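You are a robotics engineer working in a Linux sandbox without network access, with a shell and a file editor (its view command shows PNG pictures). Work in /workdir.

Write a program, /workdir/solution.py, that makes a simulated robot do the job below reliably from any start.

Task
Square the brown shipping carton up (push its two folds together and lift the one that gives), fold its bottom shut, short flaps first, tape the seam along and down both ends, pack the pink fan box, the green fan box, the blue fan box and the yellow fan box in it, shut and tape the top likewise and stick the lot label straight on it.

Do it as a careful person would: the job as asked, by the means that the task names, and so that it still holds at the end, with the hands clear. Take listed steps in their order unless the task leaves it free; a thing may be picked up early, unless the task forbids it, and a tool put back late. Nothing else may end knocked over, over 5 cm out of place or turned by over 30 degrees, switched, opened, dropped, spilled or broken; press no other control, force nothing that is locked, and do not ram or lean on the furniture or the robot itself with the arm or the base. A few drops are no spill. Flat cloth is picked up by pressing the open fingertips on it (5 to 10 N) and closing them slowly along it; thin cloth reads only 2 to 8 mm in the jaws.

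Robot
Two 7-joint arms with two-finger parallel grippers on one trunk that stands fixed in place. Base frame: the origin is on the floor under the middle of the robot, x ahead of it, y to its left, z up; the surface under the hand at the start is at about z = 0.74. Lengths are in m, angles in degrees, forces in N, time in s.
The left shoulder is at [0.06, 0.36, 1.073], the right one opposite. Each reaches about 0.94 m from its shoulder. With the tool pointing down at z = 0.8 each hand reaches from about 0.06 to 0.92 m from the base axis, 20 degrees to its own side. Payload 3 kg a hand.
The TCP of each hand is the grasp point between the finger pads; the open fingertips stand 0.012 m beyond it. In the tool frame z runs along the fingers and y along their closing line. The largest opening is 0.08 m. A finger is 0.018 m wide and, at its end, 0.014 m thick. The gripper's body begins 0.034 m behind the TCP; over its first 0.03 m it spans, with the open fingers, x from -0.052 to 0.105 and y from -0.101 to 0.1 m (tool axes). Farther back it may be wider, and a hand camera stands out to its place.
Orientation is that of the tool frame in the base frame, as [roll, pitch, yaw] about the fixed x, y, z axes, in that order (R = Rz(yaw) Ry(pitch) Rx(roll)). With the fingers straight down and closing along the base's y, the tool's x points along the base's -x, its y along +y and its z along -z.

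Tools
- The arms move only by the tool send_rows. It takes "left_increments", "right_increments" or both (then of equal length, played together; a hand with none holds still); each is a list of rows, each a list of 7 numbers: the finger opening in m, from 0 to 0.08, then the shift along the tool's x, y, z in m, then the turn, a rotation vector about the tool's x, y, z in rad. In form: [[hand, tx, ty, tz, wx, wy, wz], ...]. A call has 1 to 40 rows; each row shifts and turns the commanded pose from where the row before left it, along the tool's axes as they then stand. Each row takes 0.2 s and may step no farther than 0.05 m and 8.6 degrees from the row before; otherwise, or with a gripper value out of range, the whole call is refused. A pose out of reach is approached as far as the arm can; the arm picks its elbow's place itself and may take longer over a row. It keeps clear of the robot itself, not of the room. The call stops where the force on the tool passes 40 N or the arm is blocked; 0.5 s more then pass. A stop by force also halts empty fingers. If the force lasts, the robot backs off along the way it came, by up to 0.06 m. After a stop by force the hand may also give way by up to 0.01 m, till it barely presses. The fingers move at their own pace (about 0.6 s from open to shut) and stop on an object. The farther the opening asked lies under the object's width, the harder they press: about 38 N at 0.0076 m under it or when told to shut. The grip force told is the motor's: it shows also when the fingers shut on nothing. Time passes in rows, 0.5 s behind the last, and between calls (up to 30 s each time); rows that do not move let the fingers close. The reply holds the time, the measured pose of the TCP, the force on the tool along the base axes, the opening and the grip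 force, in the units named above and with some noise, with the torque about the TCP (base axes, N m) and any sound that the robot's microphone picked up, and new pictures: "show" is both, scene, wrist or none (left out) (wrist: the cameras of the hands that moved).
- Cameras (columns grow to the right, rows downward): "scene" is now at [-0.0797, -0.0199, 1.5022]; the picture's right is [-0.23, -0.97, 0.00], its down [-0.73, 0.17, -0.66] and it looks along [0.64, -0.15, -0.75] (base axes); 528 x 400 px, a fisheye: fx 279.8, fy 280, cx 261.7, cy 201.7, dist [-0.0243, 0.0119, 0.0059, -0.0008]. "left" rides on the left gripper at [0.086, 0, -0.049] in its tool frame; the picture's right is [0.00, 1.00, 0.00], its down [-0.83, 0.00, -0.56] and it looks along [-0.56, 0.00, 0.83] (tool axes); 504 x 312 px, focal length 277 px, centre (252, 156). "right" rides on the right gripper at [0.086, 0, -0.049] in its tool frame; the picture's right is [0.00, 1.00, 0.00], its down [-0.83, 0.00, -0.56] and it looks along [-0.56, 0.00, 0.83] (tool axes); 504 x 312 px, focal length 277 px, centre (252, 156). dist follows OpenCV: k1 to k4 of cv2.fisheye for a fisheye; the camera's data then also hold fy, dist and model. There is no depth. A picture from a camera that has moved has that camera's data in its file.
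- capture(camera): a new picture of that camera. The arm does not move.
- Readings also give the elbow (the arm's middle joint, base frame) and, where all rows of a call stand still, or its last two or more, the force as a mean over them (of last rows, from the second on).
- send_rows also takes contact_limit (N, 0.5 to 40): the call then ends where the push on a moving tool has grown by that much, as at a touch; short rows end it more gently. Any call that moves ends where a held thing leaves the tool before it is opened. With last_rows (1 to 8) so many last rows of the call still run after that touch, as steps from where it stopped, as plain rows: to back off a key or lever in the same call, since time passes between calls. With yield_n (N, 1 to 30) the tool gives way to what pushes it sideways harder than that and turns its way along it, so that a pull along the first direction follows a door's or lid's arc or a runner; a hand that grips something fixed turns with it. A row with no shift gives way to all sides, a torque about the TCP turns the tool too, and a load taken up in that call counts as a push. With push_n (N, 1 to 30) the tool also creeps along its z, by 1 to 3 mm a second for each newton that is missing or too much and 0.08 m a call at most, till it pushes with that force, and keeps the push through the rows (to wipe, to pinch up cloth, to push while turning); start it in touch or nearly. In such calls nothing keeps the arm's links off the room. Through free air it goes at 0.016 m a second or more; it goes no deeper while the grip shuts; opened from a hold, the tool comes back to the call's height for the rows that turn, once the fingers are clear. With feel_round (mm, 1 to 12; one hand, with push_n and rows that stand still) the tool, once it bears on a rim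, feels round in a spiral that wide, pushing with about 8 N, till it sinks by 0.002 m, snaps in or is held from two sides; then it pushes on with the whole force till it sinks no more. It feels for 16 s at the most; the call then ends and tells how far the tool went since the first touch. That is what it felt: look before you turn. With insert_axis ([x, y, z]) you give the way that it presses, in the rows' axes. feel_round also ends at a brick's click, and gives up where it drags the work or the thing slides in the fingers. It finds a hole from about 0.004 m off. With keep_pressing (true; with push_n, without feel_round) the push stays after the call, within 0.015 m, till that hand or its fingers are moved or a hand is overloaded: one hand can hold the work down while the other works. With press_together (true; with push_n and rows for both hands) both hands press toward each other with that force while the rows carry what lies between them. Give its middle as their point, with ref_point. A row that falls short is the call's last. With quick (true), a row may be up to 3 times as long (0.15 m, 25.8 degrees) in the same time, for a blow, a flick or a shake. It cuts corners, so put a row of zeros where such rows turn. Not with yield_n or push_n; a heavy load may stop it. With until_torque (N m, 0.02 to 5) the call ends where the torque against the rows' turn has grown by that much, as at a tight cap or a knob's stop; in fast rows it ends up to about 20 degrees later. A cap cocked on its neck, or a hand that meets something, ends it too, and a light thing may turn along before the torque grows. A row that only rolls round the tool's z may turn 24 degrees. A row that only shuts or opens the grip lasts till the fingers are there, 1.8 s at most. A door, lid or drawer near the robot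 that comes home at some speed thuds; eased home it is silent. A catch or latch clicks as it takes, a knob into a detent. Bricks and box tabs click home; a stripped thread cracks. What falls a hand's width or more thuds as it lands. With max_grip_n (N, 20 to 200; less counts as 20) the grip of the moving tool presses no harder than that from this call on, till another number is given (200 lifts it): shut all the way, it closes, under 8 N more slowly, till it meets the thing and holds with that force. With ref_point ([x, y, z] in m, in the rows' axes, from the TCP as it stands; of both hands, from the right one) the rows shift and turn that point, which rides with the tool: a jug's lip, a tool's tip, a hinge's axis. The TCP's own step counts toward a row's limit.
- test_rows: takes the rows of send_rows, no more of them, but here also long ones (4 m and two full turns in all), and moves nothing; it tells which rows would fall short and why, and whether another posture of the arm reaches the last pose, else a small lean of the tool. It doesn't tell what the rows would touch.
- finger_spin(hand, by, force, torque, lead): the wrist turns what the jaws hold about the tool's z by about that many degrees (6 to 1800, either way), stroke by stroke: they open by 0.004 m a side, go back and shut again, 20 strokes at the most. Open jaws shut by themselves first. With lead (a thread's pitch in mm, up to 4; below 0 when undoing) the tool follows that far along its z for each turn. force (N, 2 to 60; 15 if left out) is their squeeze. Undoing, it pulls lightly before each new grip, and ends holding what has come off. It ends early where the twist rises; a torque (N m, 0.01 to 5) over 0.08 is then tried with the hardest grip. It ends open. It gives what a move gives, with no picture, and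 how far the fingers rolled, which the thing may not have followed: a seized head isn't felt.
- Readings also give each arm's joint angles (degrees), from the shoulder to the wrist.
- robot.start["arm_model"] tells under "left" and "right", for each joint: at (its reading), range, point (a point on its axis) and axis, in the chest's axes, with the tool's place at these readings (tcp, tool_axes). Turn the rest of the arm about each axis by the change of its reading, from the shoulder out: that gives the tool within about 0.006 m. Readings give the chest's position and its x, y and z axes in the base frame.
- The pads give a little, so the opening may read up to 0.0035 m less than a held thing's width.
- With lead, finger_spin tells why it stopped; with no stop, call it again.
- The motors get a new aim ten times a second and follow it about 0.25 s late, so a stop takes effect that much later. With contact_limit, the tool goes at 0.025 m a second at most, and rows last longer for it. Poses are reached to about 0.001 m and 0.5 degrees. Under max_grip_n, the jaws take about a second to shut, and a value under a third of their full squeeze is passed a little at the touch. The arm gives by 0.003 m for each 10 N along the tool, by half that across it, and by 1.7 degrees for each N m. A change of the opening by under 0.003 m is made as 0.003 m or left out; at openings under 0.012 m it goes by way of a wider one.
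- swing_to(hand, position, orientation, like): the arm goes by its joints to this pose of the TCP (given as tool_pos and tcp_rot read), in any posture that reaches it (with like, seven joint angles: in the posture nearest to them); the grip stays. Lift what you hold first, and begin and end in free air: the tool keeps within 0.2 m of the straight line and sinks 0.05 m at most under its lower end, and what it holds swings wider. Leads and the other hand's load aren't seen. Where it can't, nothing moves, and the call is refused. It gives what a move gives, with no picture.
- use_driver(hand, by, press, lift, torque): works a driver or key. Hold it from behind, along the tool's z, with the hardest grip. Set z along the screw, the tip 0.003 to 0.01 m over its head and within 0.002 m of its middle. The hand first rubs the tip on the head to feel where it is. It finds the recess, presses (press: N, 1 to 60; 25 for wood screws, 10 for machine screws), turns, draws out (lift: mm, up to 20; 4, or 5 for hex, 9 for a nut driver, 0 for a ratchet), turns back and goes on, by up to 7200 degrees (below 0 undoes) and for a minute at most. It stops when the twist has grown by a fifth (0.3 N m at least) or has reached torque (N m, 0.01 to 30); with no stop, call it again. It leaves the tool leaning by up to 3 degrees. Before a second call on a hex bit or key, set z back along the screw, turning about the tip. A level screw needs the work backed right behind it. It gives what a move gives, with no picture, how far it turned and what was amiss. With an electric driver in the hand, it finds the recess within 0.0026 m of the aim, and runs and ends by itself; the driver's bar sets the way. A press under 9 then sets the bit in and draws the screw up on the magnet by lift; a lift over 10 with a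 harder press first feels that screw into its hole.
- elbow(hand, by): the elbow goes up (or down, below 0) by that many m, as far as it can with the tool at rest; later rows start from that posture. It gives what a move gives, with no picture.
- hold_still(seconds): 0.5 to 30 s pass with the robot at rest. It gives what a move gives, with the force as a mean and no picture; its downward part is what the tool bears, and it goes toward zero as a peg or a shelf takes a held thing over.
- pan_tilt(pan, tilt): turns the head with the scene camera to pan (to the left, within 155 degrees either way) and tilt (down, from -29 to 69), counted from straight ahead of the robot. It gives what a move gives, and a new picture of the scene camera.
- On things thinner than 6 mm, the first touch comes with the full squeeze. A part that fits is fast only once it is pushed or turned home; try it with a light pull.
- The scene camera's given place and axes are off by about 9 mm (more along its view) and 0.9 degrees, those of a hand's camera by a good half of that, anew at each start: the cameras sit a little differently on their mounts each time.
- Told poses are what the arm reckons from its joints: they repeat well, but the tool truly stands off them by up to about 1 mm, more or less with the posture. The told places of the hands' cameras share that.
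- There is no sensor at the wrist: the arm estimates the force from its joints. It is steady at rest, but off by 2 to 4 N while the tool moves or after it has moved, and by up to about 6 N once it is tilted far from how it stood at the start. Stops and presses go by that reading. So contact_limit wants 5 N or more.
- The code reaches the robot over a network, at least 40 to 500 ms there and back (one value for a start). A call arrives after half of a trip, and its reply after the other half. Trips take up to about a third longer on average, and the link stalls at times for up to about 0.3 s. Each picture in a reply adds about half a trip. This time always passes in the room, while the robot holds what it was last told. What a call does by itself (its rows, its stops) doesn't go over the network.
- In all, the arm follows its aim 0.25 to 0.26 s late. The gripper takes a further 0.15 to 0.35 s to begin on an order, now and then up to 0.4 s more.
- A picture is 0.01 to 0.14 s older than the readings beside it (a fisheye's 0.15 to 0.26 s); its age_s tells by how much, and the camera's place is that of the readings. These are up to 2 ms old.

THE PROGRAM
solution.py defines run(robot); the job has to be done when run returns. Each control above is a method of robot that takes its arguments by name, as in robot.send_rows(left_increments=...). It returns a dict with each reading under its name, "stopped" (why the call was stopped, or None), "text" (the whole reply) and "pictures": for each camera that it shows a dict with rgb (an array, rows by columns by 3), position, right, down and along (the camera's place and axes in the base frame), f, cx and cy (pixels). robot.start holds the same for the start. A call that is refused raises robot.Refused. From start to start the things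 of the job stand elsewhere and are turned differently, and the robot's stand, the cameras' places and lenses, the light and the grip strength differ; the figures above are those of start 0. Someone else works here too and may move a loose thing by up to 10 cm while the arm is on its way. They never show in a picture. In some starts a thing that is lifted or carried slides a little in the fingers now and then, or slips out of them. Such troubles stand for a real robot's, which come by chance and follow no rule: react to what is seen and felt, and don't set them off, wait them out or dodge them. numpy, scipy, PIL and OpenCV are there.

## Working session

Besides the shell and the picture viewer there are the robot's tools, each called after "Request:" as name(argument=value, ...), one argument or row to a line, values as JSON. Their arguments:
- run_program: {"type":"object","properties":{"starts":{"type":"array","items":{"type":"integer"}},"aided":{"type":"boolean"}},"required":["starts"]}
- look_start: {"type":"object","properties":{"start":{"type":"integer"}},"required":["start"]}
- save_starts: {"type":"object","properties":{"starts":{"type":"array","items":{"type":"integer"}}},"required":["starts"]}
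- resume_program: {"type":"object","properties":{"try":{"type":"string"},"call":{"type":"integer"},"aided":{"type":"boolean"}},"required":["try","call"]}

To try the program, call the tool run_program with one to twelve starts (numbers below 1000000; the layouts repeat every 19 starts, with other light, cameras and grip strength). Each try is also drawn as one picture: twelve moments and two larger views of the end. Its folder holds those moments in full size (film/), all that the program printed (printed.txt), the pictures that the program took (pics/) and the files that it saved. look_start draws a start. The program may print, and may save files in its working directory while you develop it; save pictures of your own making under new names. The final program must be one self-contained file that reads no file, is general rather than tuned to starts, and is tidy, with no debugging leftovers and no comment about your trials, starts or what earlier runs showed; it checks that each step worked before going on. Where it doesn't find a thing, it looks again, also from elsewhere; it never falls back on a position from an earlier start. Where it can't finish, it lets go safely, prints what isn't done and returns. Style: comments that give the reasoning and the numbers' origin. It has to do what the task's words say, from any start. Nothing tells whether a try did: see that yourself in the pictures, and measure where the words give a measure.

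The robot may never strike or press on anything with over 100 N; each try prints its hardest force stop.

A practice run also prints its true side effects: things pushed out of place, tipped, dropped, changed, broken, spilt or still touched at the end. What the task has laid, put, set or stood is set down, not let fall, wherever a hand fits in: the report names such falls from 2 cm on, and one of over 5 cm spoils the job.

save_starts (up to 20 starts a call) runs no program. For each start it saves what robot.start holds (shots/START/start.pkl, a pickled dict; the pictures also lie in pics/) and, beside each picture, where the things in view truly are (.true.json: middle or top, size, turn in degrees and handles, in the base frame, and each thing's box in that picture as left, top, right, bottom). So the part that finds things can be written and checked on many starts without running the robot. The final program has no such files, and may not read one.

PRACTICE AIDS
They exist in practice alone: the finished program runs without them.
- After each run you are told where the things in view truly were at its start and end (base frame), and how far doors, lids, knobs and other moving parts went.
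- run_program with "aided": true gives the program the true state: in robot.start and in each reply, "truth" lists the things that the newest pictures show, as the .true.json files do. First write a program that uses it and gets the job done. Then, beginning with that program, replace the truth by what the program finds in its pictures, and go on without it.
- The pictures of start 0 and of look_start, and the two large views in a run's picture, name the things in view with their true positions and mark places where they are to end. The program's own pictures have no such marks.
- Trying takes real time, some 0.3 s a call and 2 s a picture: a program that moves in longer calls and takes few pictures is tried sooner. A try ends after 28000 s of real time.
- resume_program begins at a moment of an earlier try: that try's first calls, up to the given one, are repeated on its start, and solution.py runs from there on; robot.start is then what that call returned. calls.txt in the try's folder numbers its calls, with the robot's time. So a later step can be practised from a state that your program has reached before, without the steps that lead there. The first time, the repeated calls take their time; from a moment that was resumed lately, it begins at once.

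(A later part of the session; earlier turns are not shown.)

```bash
cd /workdir && cat src/a_base.py src/c_rig.py
```

```text
"""Make up a flat shipping carton, pack four fan boxes in it, tape it shut and label it.

Words used throughout: a `spot` is (x, y, heading in degrees) of a thing on the table. For the carton,
e is the direction of its seam (towards the robot's left end), f points across it away from the robot.
Lengths are in m, angles in degrees, forces in N.
"""
import contextlib
import itertools
import math
import re
from functools import partial
from typing import NamedTuple

import cv2
import numpy as np
from scipy.optimize import least_squares
from scipy.spatial.transform import Rotation

X, Y, Z = np.eye(3)
TABLE = 0.74
HANDS = ("left", "right")
SIDE = {"left": 1, "right": -1}


class Trouble(Exception):
    """A step did not come out as it should."""


# ---------------------------------------------------------------- geometry

def sind(angle):
    return math.sin(math.radians(angle))


def cosd(angle):
    return math.cos(math.radians(angle))


def wrap(angle, period=360):
    return (angle + period / 2) % period - period / 2


def unit(v):
    return v / np.linalg.norm(v)


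def heading(angle):
    return np.array([cosd(angle), sind(angle), 0.0])


def bearing(v):
    return math.degrees(math.atan2(v[1], v[0]))


def rot(axis, angle):
    return cv2.Rodrigues(axis * math.radians(angle))[0]


def frame(z, x):
    """Tool orientation with the fingers along z and the camera on the side of x."""
    x = unit(x - z * (x @ z))
    return np.column_stack([x, np.cross(z, x), z])


def leaning(direction, lean):
    """Straight down, but leaning by an angle towards a level direction."""
    return direction * sind(lean) - Z * cosd(lean)


def down(yaw, lean=0):
    """Fingers down, leaning towards a heading; the hand's camera looks ahead along that heading."""
    return frame(leaning(heading(yaw), lean), -heading(yaw))


def axes(spot, height=0.0):
    """A spot's point at a height, and its directions e and f."""
    return np.array([spot[0], spot[1], height]), heading(spot[2]), heading(spot[2] - 90)


def place(points, spot):
    """Points of a thing's own frame (x along its heading) in the base frame."""
    return np.asarray(points) @ rot(Z, spot[2]).T + [spot[0], spot[1], 0]


def shifted(spot, along, left=0.0, turn=0.0):
    """A spot moved along its heading and to its left, and turned."""
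    return np.array([*place([along, left, 0], spot)[:2], spot[2] + turn])


def grid(spot, along, across, height):
    """Points at all pairs of distances along a spot's heading and to its left."""
    u, v = np.meshgrid(along, across, indexing="ij")
    return place(np.stack([u, v, np.full(u.shape, height)], -1), spot)


def cuboid(low, high):
    """The six faces of a box between two corners, as quads."""
    corners = np.array(list(itertools.product(*zip(low, high))))
    return corners[[[0, 1, 3, 2], [4, 5, 7, 6], [0, 1, 5, 4], [2, 3, 7, 6], [0, 2, 6, 4], [1, 3, 7, 5]]]


def drum(x, y, radius, low, high):
    """An upright cylinder, as quads."""
    rim = [(x + radius * cosd(a), y + radius * sind(a)) for a in range(0, 361, 15)]
    sides = [[(*p, low), (*q, low), (*q, high), (*p, high)] for p, q in zip(rim, rim[1:])]
    caps = [[(x, y, z)] + [(*p, z) for p in rim[i:i + 3]] for i in range(0, 24, 2) for z in (low, high)]
    return np.array(sides + caps)


# ---------------------------------------------------------------- the arms' kinematics
# Link lengths as read from robot.start["arm_model"]. The left arm's readings mirror the right arm's.

SHOULDER = {hand: np.array([0.06, 0.36 * SIDE[hand], 1.073]) for hand in HANDS}
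UPPER_ARM, ELBOW_OFFSET, FOREARM, WRIST_OFFSET, TOOL_LENGTH = 0.316, 0.0825, 0.384, 0.088, 0.207
# The elbow's lower limit is raised to 40: the arm is straight at about 27 and has no reserve left there.
LIMITS = np.array([[-164, 164], [-99, 99], [-164, 164], [40, 174], [-164, 164], [-33, 179], [-209, 119]])
ELBOW = 8  # its place among an arm's spheres


def arm_spheres(hand, joints):
    """Spheres (x, y, z, radius) that fill an arm down to its hand."""
    R, frames = np.eye(3), []
    for i, angle in enumerate(joints):
        R = R @ (rot(Y, angle) if i % 2 else rot(Z, -SIDE[hand] * angle))
        frames.append(R)
    shoulder = SHOULDER[hand]
    elbow = shoulder + frames[2] @ [ELBOW_OFFSET, 0, UPPER_ARM]
    wrist = elbow + frames[3] @ [-ELBOW_OFFSET, 0, FOREARM]
    tcp = wrist + frames[5] @ [-WRIST_OFFSET, 0, TOOL_LENGTH]
    spheres = [(shoulder - Z * d, 0.083) for d in (0, 0.08, 0.16, 0.24, 0.32)]
    spheres += [(shoulder + frames[2][:, 2] * d, 0.073) for d in (0.08, 0.16, 0.24)] + [(elbow, 0.088)]
    spheres += [(wrist - frames[3][:, 2] * d, 0.068) for d in (0.36, 0.29, 0.22, 0.15, 0.08, 0)]
    spheres += [(wrist + frames[4] @ [0, 0.07, -d], 0.048) for d in (0, 0.07, 0.14)]
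    spheres += [(tcp - R[:, 2] * d, 0.05) for d in (0.26, 0.21, 0.16, 0.11)]
    return np.array([(*centre, radius) for centre, radius in spheres])


def hand_spheres(position, R, opening):
    """Spheres (x, y, z, radius) that fill a hand: its body, the block and the camera on it, and the fingers."""
    spheres = [(x, y, z, 0.018) for x in (-0.014, 0.014) for y in np.linspace(-0.084, 0.084, 7) for z in (-0.052, -0.082)]
    spheres += [(-0.034, y, -0.062, 0.019) for y in (-0.015, 0.015)] + [(0.048, 0, -0.066, 0.018), (0.084, 0, -0.052, 0.026)]
    spheres += [(0, side * (opening / 2 + radius), z, radius) for side in (1, -1)
                for z, radius in ((0.004, 0.008), (-0.008, 0.009), (-0.023, 0.012))]
    spheres = np.array(spheres)
    return np.column_stack([position + spheres[:, :3] @ R.T, spheres[:, 3]])


def postures(hand, position, R):
    """All joint angles that give a tool pose, the best first, each with its least distance from a limit.

    The last joint is swept through its range; the other six then follow in closed form.
    """
    def dot(a, b):
        return (a * b).sum(-1, keepdims=True)

    sign = -SIDE[hand]
    l1, l2 = math.hypot(UPPER_ARM, ELBOW_OFFSET), math.hypot(FOREARM, ELBOW_OFFSET)
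    bend1, bend2 = math.atan2(ELBOW_OFFSET, UPPER_ARM), math.atan2(ELBOW_OFFSET, FOREARM)
    j7 = np.radians(np.tile(np.arange(-207, 119, 3.0), 2))[:, None]
    branch = np.repeat([1, -1], len(j7) // 2)[:, None]
    x6 = np.cos(j7) * R[:, 0] - sign * np.sin(j7) * R[:, 1]
    y6 = np.cross(R[:, 2], x6)
    reach = position - TOOL_LENGTH * R[:, 2] + WRIST_OFFSET * x6 - SHOULDER[hand]
    length = np.sqrt(dot(reach, reach))
    reach = reach / length
    with np.errstate(invalid="ignore", divide="ignore"):
        j4 = np.pi - np.arccos((l1 ** 2 + l2 ** 2 - length ** 2) / (2 * l1 * l2)) + bend1 + bend2
        slope = np.arccos((l2 ** 2 + length ** 2 - l1 ** 2) / (2 * l2 * length)) + bend2
        across = y6 - reach * dot(y6, reach)
        size = np.sqrt(dot(across, across))
        share = dot(reach, y6) / np.tan(slope) / size
        to_elbow = (share * across + branch * np.sqrt(1 - share ** 2) * np.cross(reach, across)) / size
    z4, y4 = np.cos(slope) * reach - np.sin(slope) * to_elbow, np.cross(to_elbow, reach)
    x4 = np.cross(y4, z4)
    z3 = np.cos(j4) * z4 - np.sin(j4) * x4
    j1, j2 = np.arctan2(z3[:, 1:2], z3[:, :1]), np.arccos(np.clip(z3[:, 2:], -1, 1))
    j3 = np.arctan2(y4[:, 2:], -np.cross(y4, z3)[:, 2:])
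    j5, j6 = np.arctan2(-dot(y6, x4), dot(y6, y4)), np.arctan2(-dot(z4, x6), dot(z4, R[:, 2]))
    back = np.pi * (abs(j3) > np.pi / 2)
    q = np.degrees(np.hstack([sign * wrap(j1 + back, 2 * np.pi), np.cos(back) * j2, sign * wrap(j3 + back, 2 * np.pi),
                              j4, sign * j5, j6, j7]))
    margin = np.minimum(q - LIMITS[:, 0], LIMITS[:, 1] - q).min(1)
    swivel = np.degrees(np.arcsin(np.minimum(abs(y4[:, 2]), 1)))
    good = np.flatnonzero((margin > 0) & (to_elbow[:, 2] > 0) & (swivel < 55))
    # An upright elbow keeps the arms apart and off the work; nearness to a limit weighs three times as much.
    order = good[np.argsort(swivel[good] + 3 * np.maximum(0, 30 - margin[good]))]
    return list(zip(q[order], margin[order]))


def unlike(joints, other):
    """How much two postures differ. The first and third joints count together: with the upper arm upright they are one."""
    change = joints - other
    return abs(change[0] + change[2]) + abs(change[4:]).sum()


def posture(hand, position, R):
    return next(iter(postures(hand, position, R)), (None, -1))


# ---------------------------------------------------------------- moving the robot

class Pose(NamedTuple):
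    """A hand's place, orientation and opening; an opening of None stays as it is."""
    position: np.ndarray
    R: np.ndarray
    opening: float = None

    def moved(self, shift):
        return self._replace(position=self.position + shift)

    def raised(self, z):
        return self.moved(Z * (z - self.position[2]))

    def opened(self, opening):
        return self._replace(opening=opening)

    def carrying(self, points):
        """Points of the pose's own frame in the base frame."""
        return points @ self.R.T + self.position


def tip_at(point, R, opening, x=0.0, y=0.0):
    """The pose that puts a point (x, y) of the plane of the fingertips at `point`."""
    return Pose(point - R @ [x, y, 0.012], R, opening)


def increment(start, goal):
    """The row that leads from one pose to another."""
    spin = Rotation.from_matrix(start.R.T @ goal.R).as_rotvec()
    opening = start.opening if goal.opening is None else goal.opening
    return [float(value) for value in (opening, *((goal.position - start.position) @ start.R), *spin)]


def between(start, goal, share):
    opening, *row = increment(start, goal)
    shift, spin = np.reshape(row, (2, 3)) * share
    return Pose(start.position + start.R @ shift, start.R @ cv2.Rodrigues(spin)[0], opening)


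# Among the things a hand sinks by no more than this a row: with the stop's delay, a blow then stays under 85 N.
SINK = 0.011


class Touched(Trouble):
    """The arm, or a hand with a contact limit, has met something."""


class Dropped(Trouble):
    """What a hand held has left it."""


class FellShort(Trouble):
    """An arm has come to the end of its reach or of a joint."""


class Refused(Trouble):
    """The robot has not taken a call."""


class Rig:
    """The robot's calls, in terms of poses in the base frame."""

    def __init__(self, robot):
        self.robot, self.readings = robot, dict(robot.start)
        self.aim = {hand: self.pose(hand) for hand in HANDS}
        self.cameras = {name: Camera(name) for name in ("scene", *HANDS)}

    def call(self, control, **arguments):
        try:
            reply = getattr(self.robot, control)(**arguments)
        except self.robot.Refused as refusal:
            raise Refused(f"the robot refused a call ({refusal})") from None
        self.readings.update(reply, heard=reply.get("heard") or "")
        return reply

    def pose(self, hand):
        R = Rotation.from_euler("xyz", self.readings[hand + "_tcp_rot"], degrees=True).as_matrix()
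        return Pose(np.array(self.readings[hand + "_tool_pos"]), R, min(0.08, max(0.0, self.opening(hand))))

    def opening(self, hand):
        return self.readings[hand + "_opening"]

    def joints(self, hand):
        return np.array(self.readings[hand + "_joint angles"])

    def force(self, hand):
        return np.array(self.readings[hand + "_contact_force"])

    def wait(self, seconds):
        self.call("hold_still", seconds=seconds)

    def move(self, left=None, right=None, step=0.04, turn=7.5, loose=False, **options):
        """Straight moves through poses, both hands' in step, by at most `step` m and `turn` degrees a row.

        Any stop is trouble, except with `loose` that something has left the jaws.
        """
        paths = {hand: [path] if isinstance(path, Pose) else list(path)
                 for hand, path in zip(HANDS, (left, right)) if path is not None}
        poses = {hand: [self.aim[hand]] for hand in paths}
        for i in range(max(map(len, paths.values()))):
            legs = {hand: (poses[hand][-1], path[min(i, len(path) - 1)]) for hand, path in paths.items()}
            sizes = [np.linalg.norm(np.reshape(increment(*leg)[1:], (2, 3)), axis=1) for leg in legs.values()]
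            sinking = [start.position[2] - goal.position[2] for start, goal in legs.values() if goal.position[2] < 1.05]
            count = max(1, math.ceil(max(*np.max(sizes, 0) / [step, math.radians(turn)], max(sinking, default=0) / SINK) - 1e-6))
            for hand, leg in legs.items():
                poses[hand] += [between(*leg, (k + 1) / count) for k in range(count)]
        while len(poses[hand]) > 1:
            rows = {hand + "_increments": [increment(*pair) for pair in zip(way, way[1:41])] for hand, way in poses.items()}
            reply = self.call("send_rows", **rows, **options)
            stop = reply["stopped"] or next((key for key in reply if "out of reach" in key), None)
            row = re.search(r"row (\d+)", stop or "")
            poses = {hand: way[min(int(row[1]) if row else 40, len(way) - 1):] for hand, way in poses.items()}
            for hand, way in poses.items():
                self.aim[hand] = self.pose(hand).opened(way[0].opening) if stop else way[0]
            if stop and loose and "left the tool" in stop:
                return self.move(**poses, step=step, turn=turn, loose=loose, **options)
            if stop:
                kinds = {"as much as was asked": Touched, "blocked": Touched, "left the tool": Dropped, "out of reach": FellShort}
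                raise next((kinds[words] for words in kinds if words in stop), Trouble)(f"a move ended early ({stop})")

    def grip(self, hand, opening, force=200):
        """Opens or shuts the fingers, with at most this force, and gives the opening they come to."""
        self.move(**{hand: [self.aim[hand].opened(opening)] * 6}, max_grip_n=force, loose=True)
        return self.opening(hand)

    def swing(self, hand, pose, like):
        """Goes through free air to a pose, in the posture most like some joint angles, and tells if it got there.

        Where the way to that posture is barred the robot takes any other one, so the elbow's place is checked.
        """
        def go(position, R, joints):
            angles = Rotation.from_matrix(R).as_euler("xyz", degrees=True)
            try:
                reply = self.call("swing_to", hand=hand, position=position.tolist(), orientation=angles.tolist(), like=joints.tolist())
            except Refused:
                return False
            self.aim[hand] = self.pose(hand).opened(self.aim[hand].opening)
            if reply["stopped"]:
                raise Trouble(f"the {hand} arm was stopped: {reply['stopped']}")
            return np.linalg.norm(reply[hand + "_elbow"] - arm_spheres(hand, joints)[ELBOW, :3]) < 0.12

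        like = min((joints for joints, _ in postures(hand, pose.position, pose.R)), key=partial(unlike, like), default=like)
        if go(pose.position, pose.R, like):
            return True
        # A wide change of the wrist strays too far from the straight line: stop half way, fingers down.
        ends = np.array([self.pose(hand).position, pose.position])
        middle = np.append(ends.mean(0)[:2], ends[:, 2].max() + 0.03)
        stops = [(down(yaw), joints) for yaw in range(0, 360, 15) for joints, _ in postures(hand, middle, down(yaw))[:1]]
        stops.sort(key=lambda stop: unlike(stop[1], (like + self.joints(hand)) / 2))
        return any(go(middle, *stop) and go(pose.position, pose.R, like) for stop in stops[:3])

    def picture(self, name):
        data = self.call("capture", camera=name)["pictures"][name]
        robot = [arm_spheres(hand, self.joints(hand)) for hand in HANDS] + [hand_spheres(*self.pose(hand)) for hand in HANDS]
        return Picture(self.cameras[name], data, np.concatenate(robot))
```

```bash
cd /workdir && sed -n 1,345p src/g_job.py
```

```text
# ---------------------------------------------------------------- the job

OPEN, FOLDED, SHUT = (0, 0, 0, 0), (88, 50, 88, 50), (90, 90, 90, 90)
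# For each box in turn: the end it goes to, where it is set down, and where its inner side is then pushed to.
PLACES = ((-1, 0.027, 0.07), (1, 0.027, 0.07), (-1, 0.027, 0.024), (1, 0.022, None))
# Each hand sees its half of the table from three sides: the point looked at, and the headings.
VIEWS = {"left": ((0.54, 0.08, TABLE), (-170, -80, 30)), "right": ((0.54, -0.35, TABLE), (170, 80, -30))}


def apart(spot, other):
    """How far two spots differ; a turn counts as the way of a point 0.1 out."""
    return np.linalg.norm((spot - other)[:2]) + 0.1 * abs(math.radians(wrap(spot[2] - other[2])))


def aligned(spot, like):
    """The spot of a thing that looks the same from both ends, with the heading nearer to that of another."""
    return np.append(spot[:2], like[2] + wrap(spot[2] - like[2], 180))


def within_reach(hand, pose):
    """A pose in free air, drawn towards the shoulder till the arm reaches it at ease."""
    inward = heading(bearing(SHOULDER[hand] - pose.position))
    poses = [pose.moved(inward * distance) for distance in np.arange(0, 0.25, 0.02)]
    return next((near for near in poses if posture(hand, near.position, near.R)[1] >= MARGIN), pose)


def joints_for(hand, pose, wrist=None):
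    """The best posture for a pose, or the one whose last joint is nearest to an angle."""
    options = [joints for joints, _ in postures(hand, pose.position, pose.R)]
    if not options:
        raise Trouble(f"the {hand} arm cannot reach {pose.position.round(2)}")
    return options[0] if wrist is None else min(options, key=lambda joints: abs(joints[6] - wrist))


def both(make, *keys):
    """The two hands' paths through the poses `make(side, *key)`."""
    return {hand: [make(side, *key) for key in keys] for hand, side in SIDE.items()}


def found(thing, share=0.5):
    """A rightly placed shape finds edges under 0.7 to 1 of its outline, a wrong one under far less."""
    return thing.match > share and thing.evidence >= 12


class Job:
    def __init__(self, robot):
        self.rig = Rig(robot)
        self.table = self.carton = self.gun = self.label = self.leaflet = self.work = None  # spots
        self.boxes, self.offered = {}, None  # the spots of the fan boxes on the table, and the last one taken to the carton
        self.stance, self.skew, self.flaps = None, 0, OPEN  # the flat carton has no stance
        self.pictures = []  # those of the latest look
        self.gun_home, self.gun_out, self.hold = None, False, NOMINAL_HOLD  # it is out from being lifted till it is back home
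        self.label_on = "feeder"  # then "hand", then "carton"
        self.put_back = None  # how to get rid of what a hand holds, should trouble come

    # ------------------------------------------------------------ getting about

    def swing(self, **goals):
        """Swings each hand to its (pose, posture). One that finds no way tries again when the other has moved."""
        barred = [hand for hand, goal in goals.items() if not self.rig.swing(hand, *goal)]
        for hand in barred:
            if not self.rig.swing(hand, *goals[hand]):
                raise Trouble(f"the {hand} arm finds no way to {goals[hand][0].position.round(2)}")

    def glide(self, step=0.04, **poses):
        """Straight through free air; an arm that winds itself up to a joint's end on the way swings the rest."""
        try:
            self.rig.move(**poses, step=step)
        except FellShort:
            self.swing(**{hand: (pose, joints_for(hand, pose)) for hand, pose in poses.items()})

    def rise(self, *hands, to=CLEAR_Z):
        low = {hand: within_reach(hand, self.rig.aim[hand].raised(to)) for hand in hands if self.rig.aim[hand].position[2] < to - 0.005}
        if low:
            self.glide(**low)

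    def fly(self, over=CLEAR_Z, wrist=None, **paths):
        """Up to a height, through free air and down to the start of each hand's path, and along it."""
        self.rise(*paths, to=over)
        starts = {hand: path if isinstance(path, Pose) else path[0] for hand, path in paths.items()}
        self.swing(**{hand: (within_reach(hand, pose.raised(max(over, pose.position[2]))), joints_for(hand, pose, wrist))
                      for hand, pose in starts.items()})
        self.rig.move(**paths)

    def carry(self, hand, pose, over=CLEAR_Z):
        """Takes what a hand holds to a pose, level with it or higher, and turning the way that the wrist's last joint allows."""
        rig = self.rig
        height = max(pose.position[2], rig.aim[hand].position[2])
        start, above = (within_reach(hand, end.raised(height)).opened(0) for end in (rig.aim[hand], pose))
        rig.move(**{hand: start}, step=0.02)
        change = joints_for(hand, pose) - rig.joints(hand)
        middle = between(start, above, 0.5)._replace(R=rot(Z, SIDE[hand] * (change[6] - change[0] - change[2]) / 2) @ start.R)
        try:
            rig.move(**{hand: [middle, above, pose.opened(0)]}, step=0.03)
        except FellShort:
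            self.fly(**{hand: pose.opened(0)}, over=over)

    def park(self, *hands):
        away = {hand: PARK[hand] for hand in hands if np.linalg.norm(self.rig.aim[hand].position - PARK[hand].position) > 0.005}
        if away:
            self.fly(**away)

    def let_go(self):
        """After trouble the hands draw back along their fingers, put back what they hold and go to their parking places."""
        rig = self.rig
        for hand in HANDS:
            with contextlib.suppress(Trouble):
                pose = rig.aim[hand] = rig.pose(hand).opened(rig.aim[hand].opening)
                if pose.position[2] < CLEAR_Z - 0.005:
                    rig.move(**{hand: pose.moved(Z * 0.01 - pose.R[:, 2] * 0.03)}, step=0.01, loose=True)
        if self.put_back:
            with contextlib.suppress(Dropped):
                self.put_back()
            self.put_back = None
        for hand in HANDS:
            with contextlib.suppress(Trouble):
                self.park(hand)

    # ------------------------------------------------------------ looking

    def outlooks(self, views=VIEWS):
        """Pictures of the table from one place after another, for as long as they are asked for."""
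        self.park(*HANDS)
        yield self.rig.picture("scene")
        for hand, (target, yaws) in views.items():
            for yaw in yaws:
                self.fly(**{hand: within_reach(hand, gaze(np.array(target), yaw, 0.48))})
                yield self.rig.picture(hand)
            self.park(hand)

    def locate(self, what, finder, pictures=()):
        """Searches the whole table for a thing, in the given pictures and then in new ones."""
        for picture in itertools.chain(pictures, self.outlooks()):
            with contextlib.suppress(Trouble):
                thing = finder(picture, self.table)
                fit([thing], [picture])
                if found(thing):
                    self.park(*HANDS)
                    return thing
        raise Trouble(f"{what} was not found")

    def locate_box(self, colour, pictures=()):
        """Of a box's two headings, the one nearer to ahead suits the wrist's last joint."""
        box = self.locate(f"the {colour} fan box", partial(find_box, colour), pictures)
        box.values[2] = wrap(box.values[2] + 10, 180) - 10
        return box

    def refit(self, thing, *cameras, steps=(0.02, 0.02, 10), variants=((),)):
        """Fits a thing to new pictures. Someone may have moved it by 0.1 m, so the search starts all round."""
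        self.pictures = [self.rig.picture(name) for name in cameras]
        shifts = (0, -0.04, 0.04, -0.08, 0.08)
        guesses = [(*shifted(thing.spot, along, left), *more) for along in shifts for left in shifts for more in variants]
        search(thing, self.pictures, guesses, steps)
        fit([thing], self.pictures)
        return found(thing)

    def still_there(self, thing, *cameras):
        """From close up a camera sees so little of a thing that a search would slide along it, so it is only fitted."""
        fit([thing], [self.rig.picture(name) for name in cameras], (0.01, 0.005, 0.003))
        return found(thing)

    def survey(self):
        """Finds everything, and learns how the cameras sit on their mounts from seeing it all from many sides."""
        self.rig.call("pan_tilt", pan=-12, tilt=48)
        pictures = list(self.outlooks())
        self.table = find_table(pictures[0])
        carton = self.locate("the flat carton", find_flat_carton, pictures)
        gun, label = self.locate("the tape gun", find_gun, pictures), self.locate("the label", find_label, pictures)
        boxes = [self.locate_box(colour, pictures) for colour in BOX_COLOURS]
        if crease_side(carton.spot, pictures[:1]) < 0:
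            carton.values[2] += 180
        fit([carton, gun, label, *boxes], pictures, (0.03, 0.02, 0.008, 0.004), list(self.rig.cameras.values()))
        self.table = find_table(pictures[0])
        leaflet = find_leaflet(pictures[0], self.table)
        fit([leaflet], pictures[:1])
        self.carton, self.gun, self.label, self.leaflet = carton.spot, gun.spot, label.spot, leaflet.spot
        self.carton[2] = 85 + wrap(self.carton[2] - 85)
        self.boxes, self.gun_home = {box.colour: box.spot for box in boxes}, self.gun

    def carton_shape(self):
        if self.stance is None:
            return lying("card", FLAT_CARTON, self.carton)
        return made_up(self.stance, self.carton, self.flaps, self.skew)

    def measure(self):
        """Looks at the carton with the head and from beyond both ends, and takes its spot, skew and flaps from that."""
        flat = self.stance is None
        for turn in (0, -30, 30):
            carton = self.carton_shape()
            seen_as = (*self.carton[:2], (85 if flat else self.carton[2]) + turn)
            views = {hand: within_reach(hand, watching(side, seen_as, 0.8 if flat else 0.87)) for hand, side in SIDE.items()}
            self.fly(left=views["left"].opened(0 if self.label_on == "hand" else 0.08), right=views["right"])
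            steps = (0.02, 0.02, 10) if flat else (0.02, 0.02, 10, 0 if self.stance.shut else 8, 20, 20, 20, 20)
            skews = [(skew,) for skew in (0, 25, 50, 70, 85)] if self.stance == TUBE else [()]  # it may have sunk back
            if self.refit(carton, "scene", *HANDS, steps=steps, variants=skews):
                break
        else:
            if not flat:
                raise Trouble("the carton does not stand as it should")
            carton = self.locate("the flat carton", find_flat_carton)
        self.carton = aligned(carton.spot, self.carton)
        if not flat:
            self.skew, self.flaps = carton.values[3], np.minimum(carton.values[4:], 90)

    def confirm(self):
        """A last look before the hands touch the carton."""
        carton = self.carton_shape()
        carton.spread[3:] = 1
        if not (self.refit(carton, "scene") or self.refit(carton, "scene", *HANDS)) or apart(carton.spot, self.carton) > 0.02:
            raise Trouble("the carton is not where it was")

    # ------------------------------------------------------------ making room

    def fixed_blocks(self):
        """What has to stay where it is."""
        return feeder_blocks(self.label) + leaflet_blocks(self.leaflet) + ([] if self.gun_out else gun_blocks(self.gun))

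    def blocks_around(self, colour=None):
        """All that lies on the table but one box."""
        others = [box_block(spot) for other, spot in self.boxes.items() if other != colour]
        return self.fixed_blocks() + others + [carton_block(self.carton, self.stance)]

    def pick_box(self, colour, choose):
        """Grips a fan box as `choose(spot)` says, looking at it from above and again just before the fingers go round it."""
        rig = self.rig
        for _ in range(6):
            grip = choose(self.boxes[colour])
            self.fly(left=on_box(self.boxes[colour], grip).raised(0.9))
            for z, look in ((0.9, self.refit), (0.815, self.still_there)):
                spot = self.boxes[colour]
                rig.move(left=[on_box(spot, grip).raised(rig.aim["left"].position[2]), on_box(spot, grip).raised(z)])
                box = lying(colour, FAN_BOX, spot)
                seen = look(box, "left", "scene")
                self.boxes[colour] = aligned((box if seen else self.locate_box(colour)).spot, spot)
                if not seen or apart(self.boxes[colour], spot) > 0.012:
                    break
            else:
                pose = on_box(self.boxes[colour], grip)
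                with contextlib.suppress(Touched):
                    rig.move(left=[pose.raised(0.81), pose], step=0.005, contact_limit=10)
                    if 0.033 < rig.grip("left", 0, 20) < 0.049:  # the box is 0.045 wide, or 0.038 on its side
                        self.put_back = partial(self.return_box, self.boxes[colour], grip)
                        return grip
                    rig.grip("left", pose.opening)
        raise Trouble(f"the {colour} fan box could not be picked up")

    def carry_box(self, pose):
        rig = self.rig
        if rig.aim["left"].position[2] < 0.87:
            rig.move(left=rig.aim["left"].raised(0.87), step=0.02)
        self.carry("left", pose)
        if rig.opening("left") < 0.03:
            raise Dropped("the box has slipped out")

    def set_box_down(self, spot, grip):
        pose = on_box(spot, grip)
        self.carry_box(pose.raised(0.87))
        self.rig.move(left=pose.opened(0).raised(0.83))
        with contextlib.suppress(Touched):  # a box that has slid in the fingers meets the table sooner
            self.rig.move(left=pose.opened(0), step=0.005, contact_limit=8)
        self.rig.grip("left", pose.opening)
        self.put_back = None
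        self.rise("left")

    def return_box(self, spot, grip):
        """From anywhere, the carton included."""
        if self.rig.opening("left") > 0.03:
            self.rise("left", to=1.0)
            self.set_box_down(spot, grip)

    def slide_box(self, colour):
        """Draws a box out of a tight place with a fingertip on its top."""
        pose, shift = plan_slide(self.boxes[colour], self.table, self.blocks_around(colour))
        self.fly(left=[pose.raised(0.9), pose.moved(Z * 0.02)])
        self.rig.move(left=[pose, pose.moved(shift), pose.moved(shift + Z * 0.02)], step=0.005)

    def move_box(self, colour, taken):
        """Works towards a box lying clear of the spheres `taken`, where it is easy to pick up for packing."""
        blocks, goals = self.blocks_around(colour), []

        def choose(spot):
            grip = plan_grip(spot, OTHER_GRIPS, blocks)
            goals.append(plan_box_place(spot, grip, taken, self.table, blocks))
            return grip

        try:
            grip = self.pick_box(colour, choose)
            self.set_box_down(goals[-1], grip)
        except NoRoom:
            self.slide_box(colour)
        except Dropped:  # it is then looked for with the others
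            self.put_back = None

    def locate_boxes(self):
        self.park(*HANDS)
        scene = self.rig.picture("scene")
        self.boxes = {colour: self.locate_box(colour, [scene]).spot for colour in self.boxes}

    def clear_away(self, *uses):
        """Moves the boxes that are in the way of some uses of space, beginning with the outermost."""
        taken = np.concatenate([filled(use)[0] for use in uses])
        for _ in range(9):
            self.locate_boxes()
            in_the_way = [colour for colour, spot in self.boxes.items() if gap(taken, [box_block(spot)]) < ROOM]
            if not in_the_way:
                return
            self.move_box(max(in_the_way, key=lambda colour: self.boxes[colour][1]), taken)
        raise Trouble("the fan boxes could not be cleared away")

    def drag(self, goal, top, offset=(0, 0)):
        """Slides the carton to a spot, with both hands pressing on it down to a height."""
        def hands(*shares, z=top):
            return {hand: [dragging(self.carton, goal, share, z, offset)[hand] for share in shares] for hand in HANDS}

        self.fly(**hands(0, z=top + 0.025))
        self.confirm()
        self.rig.move(**hands(0, z=top + 0.01), step=0.005)
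        self.rig.move(**hands(0), step=0.002)
        self.rig.move(**hands(*np.linspace(0, 1, 2 + int(abs(goal[2] - self.carton[2]) / 5))[1:]), step=0.008)
        self.rig.move(**hands(1, z=top + 0.025), step=0.01)
        self.carton = goal
        self.measure()

    def make_room(self):
        """Chooses where to work, clears that of boxes and brings the flat carton to where it can be squared up."""
        blocks = self.fixed_blocks()
        self.work = plan_work(self.table, self.label, blocks)
        for _ in range(12):  # the fingers slip on the card, so a drag may go only half of its way
            goal = plan_squaring(self.carton, self.work, self.table, blocks)
            uses = [*squaring_uses(goal, self.work), *work_uses(self.work)]
            if apart(goal, self.carton) < 0.008:
                return self.clear_away(*uses)
            way = plan_drag(self.carton, goal, self.table, blocks)
            # In a turn of more than 30 degrees the arms would meet, so the hands then take a new hold.
            goal = way[0] + (way[1] - way[0]) * 30 / max(30, abs(way[1][2] - way[0][2]))
            offset = plan_press(self.carton, goal, self.table, blocks)
            swept = [flat_rims(a + (b - a) * share) for a, b in zip(way, way[1:]) for share in np.linspace(0.2, 1, 5)]
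            self.clear_away(*swept, *drag_uses(self.carton, goal, TABLE, offset), *uses)
            # The fingers are sent 0.003 to 0.007 into the card, which the arms' give makes 9 to 19 N.
            self.drag(goal, 0.7455, offset)
        raise Trouble("the flat carton could not be brought to a free place")

    # ------------------------------------------------------------ squaring and turning
```

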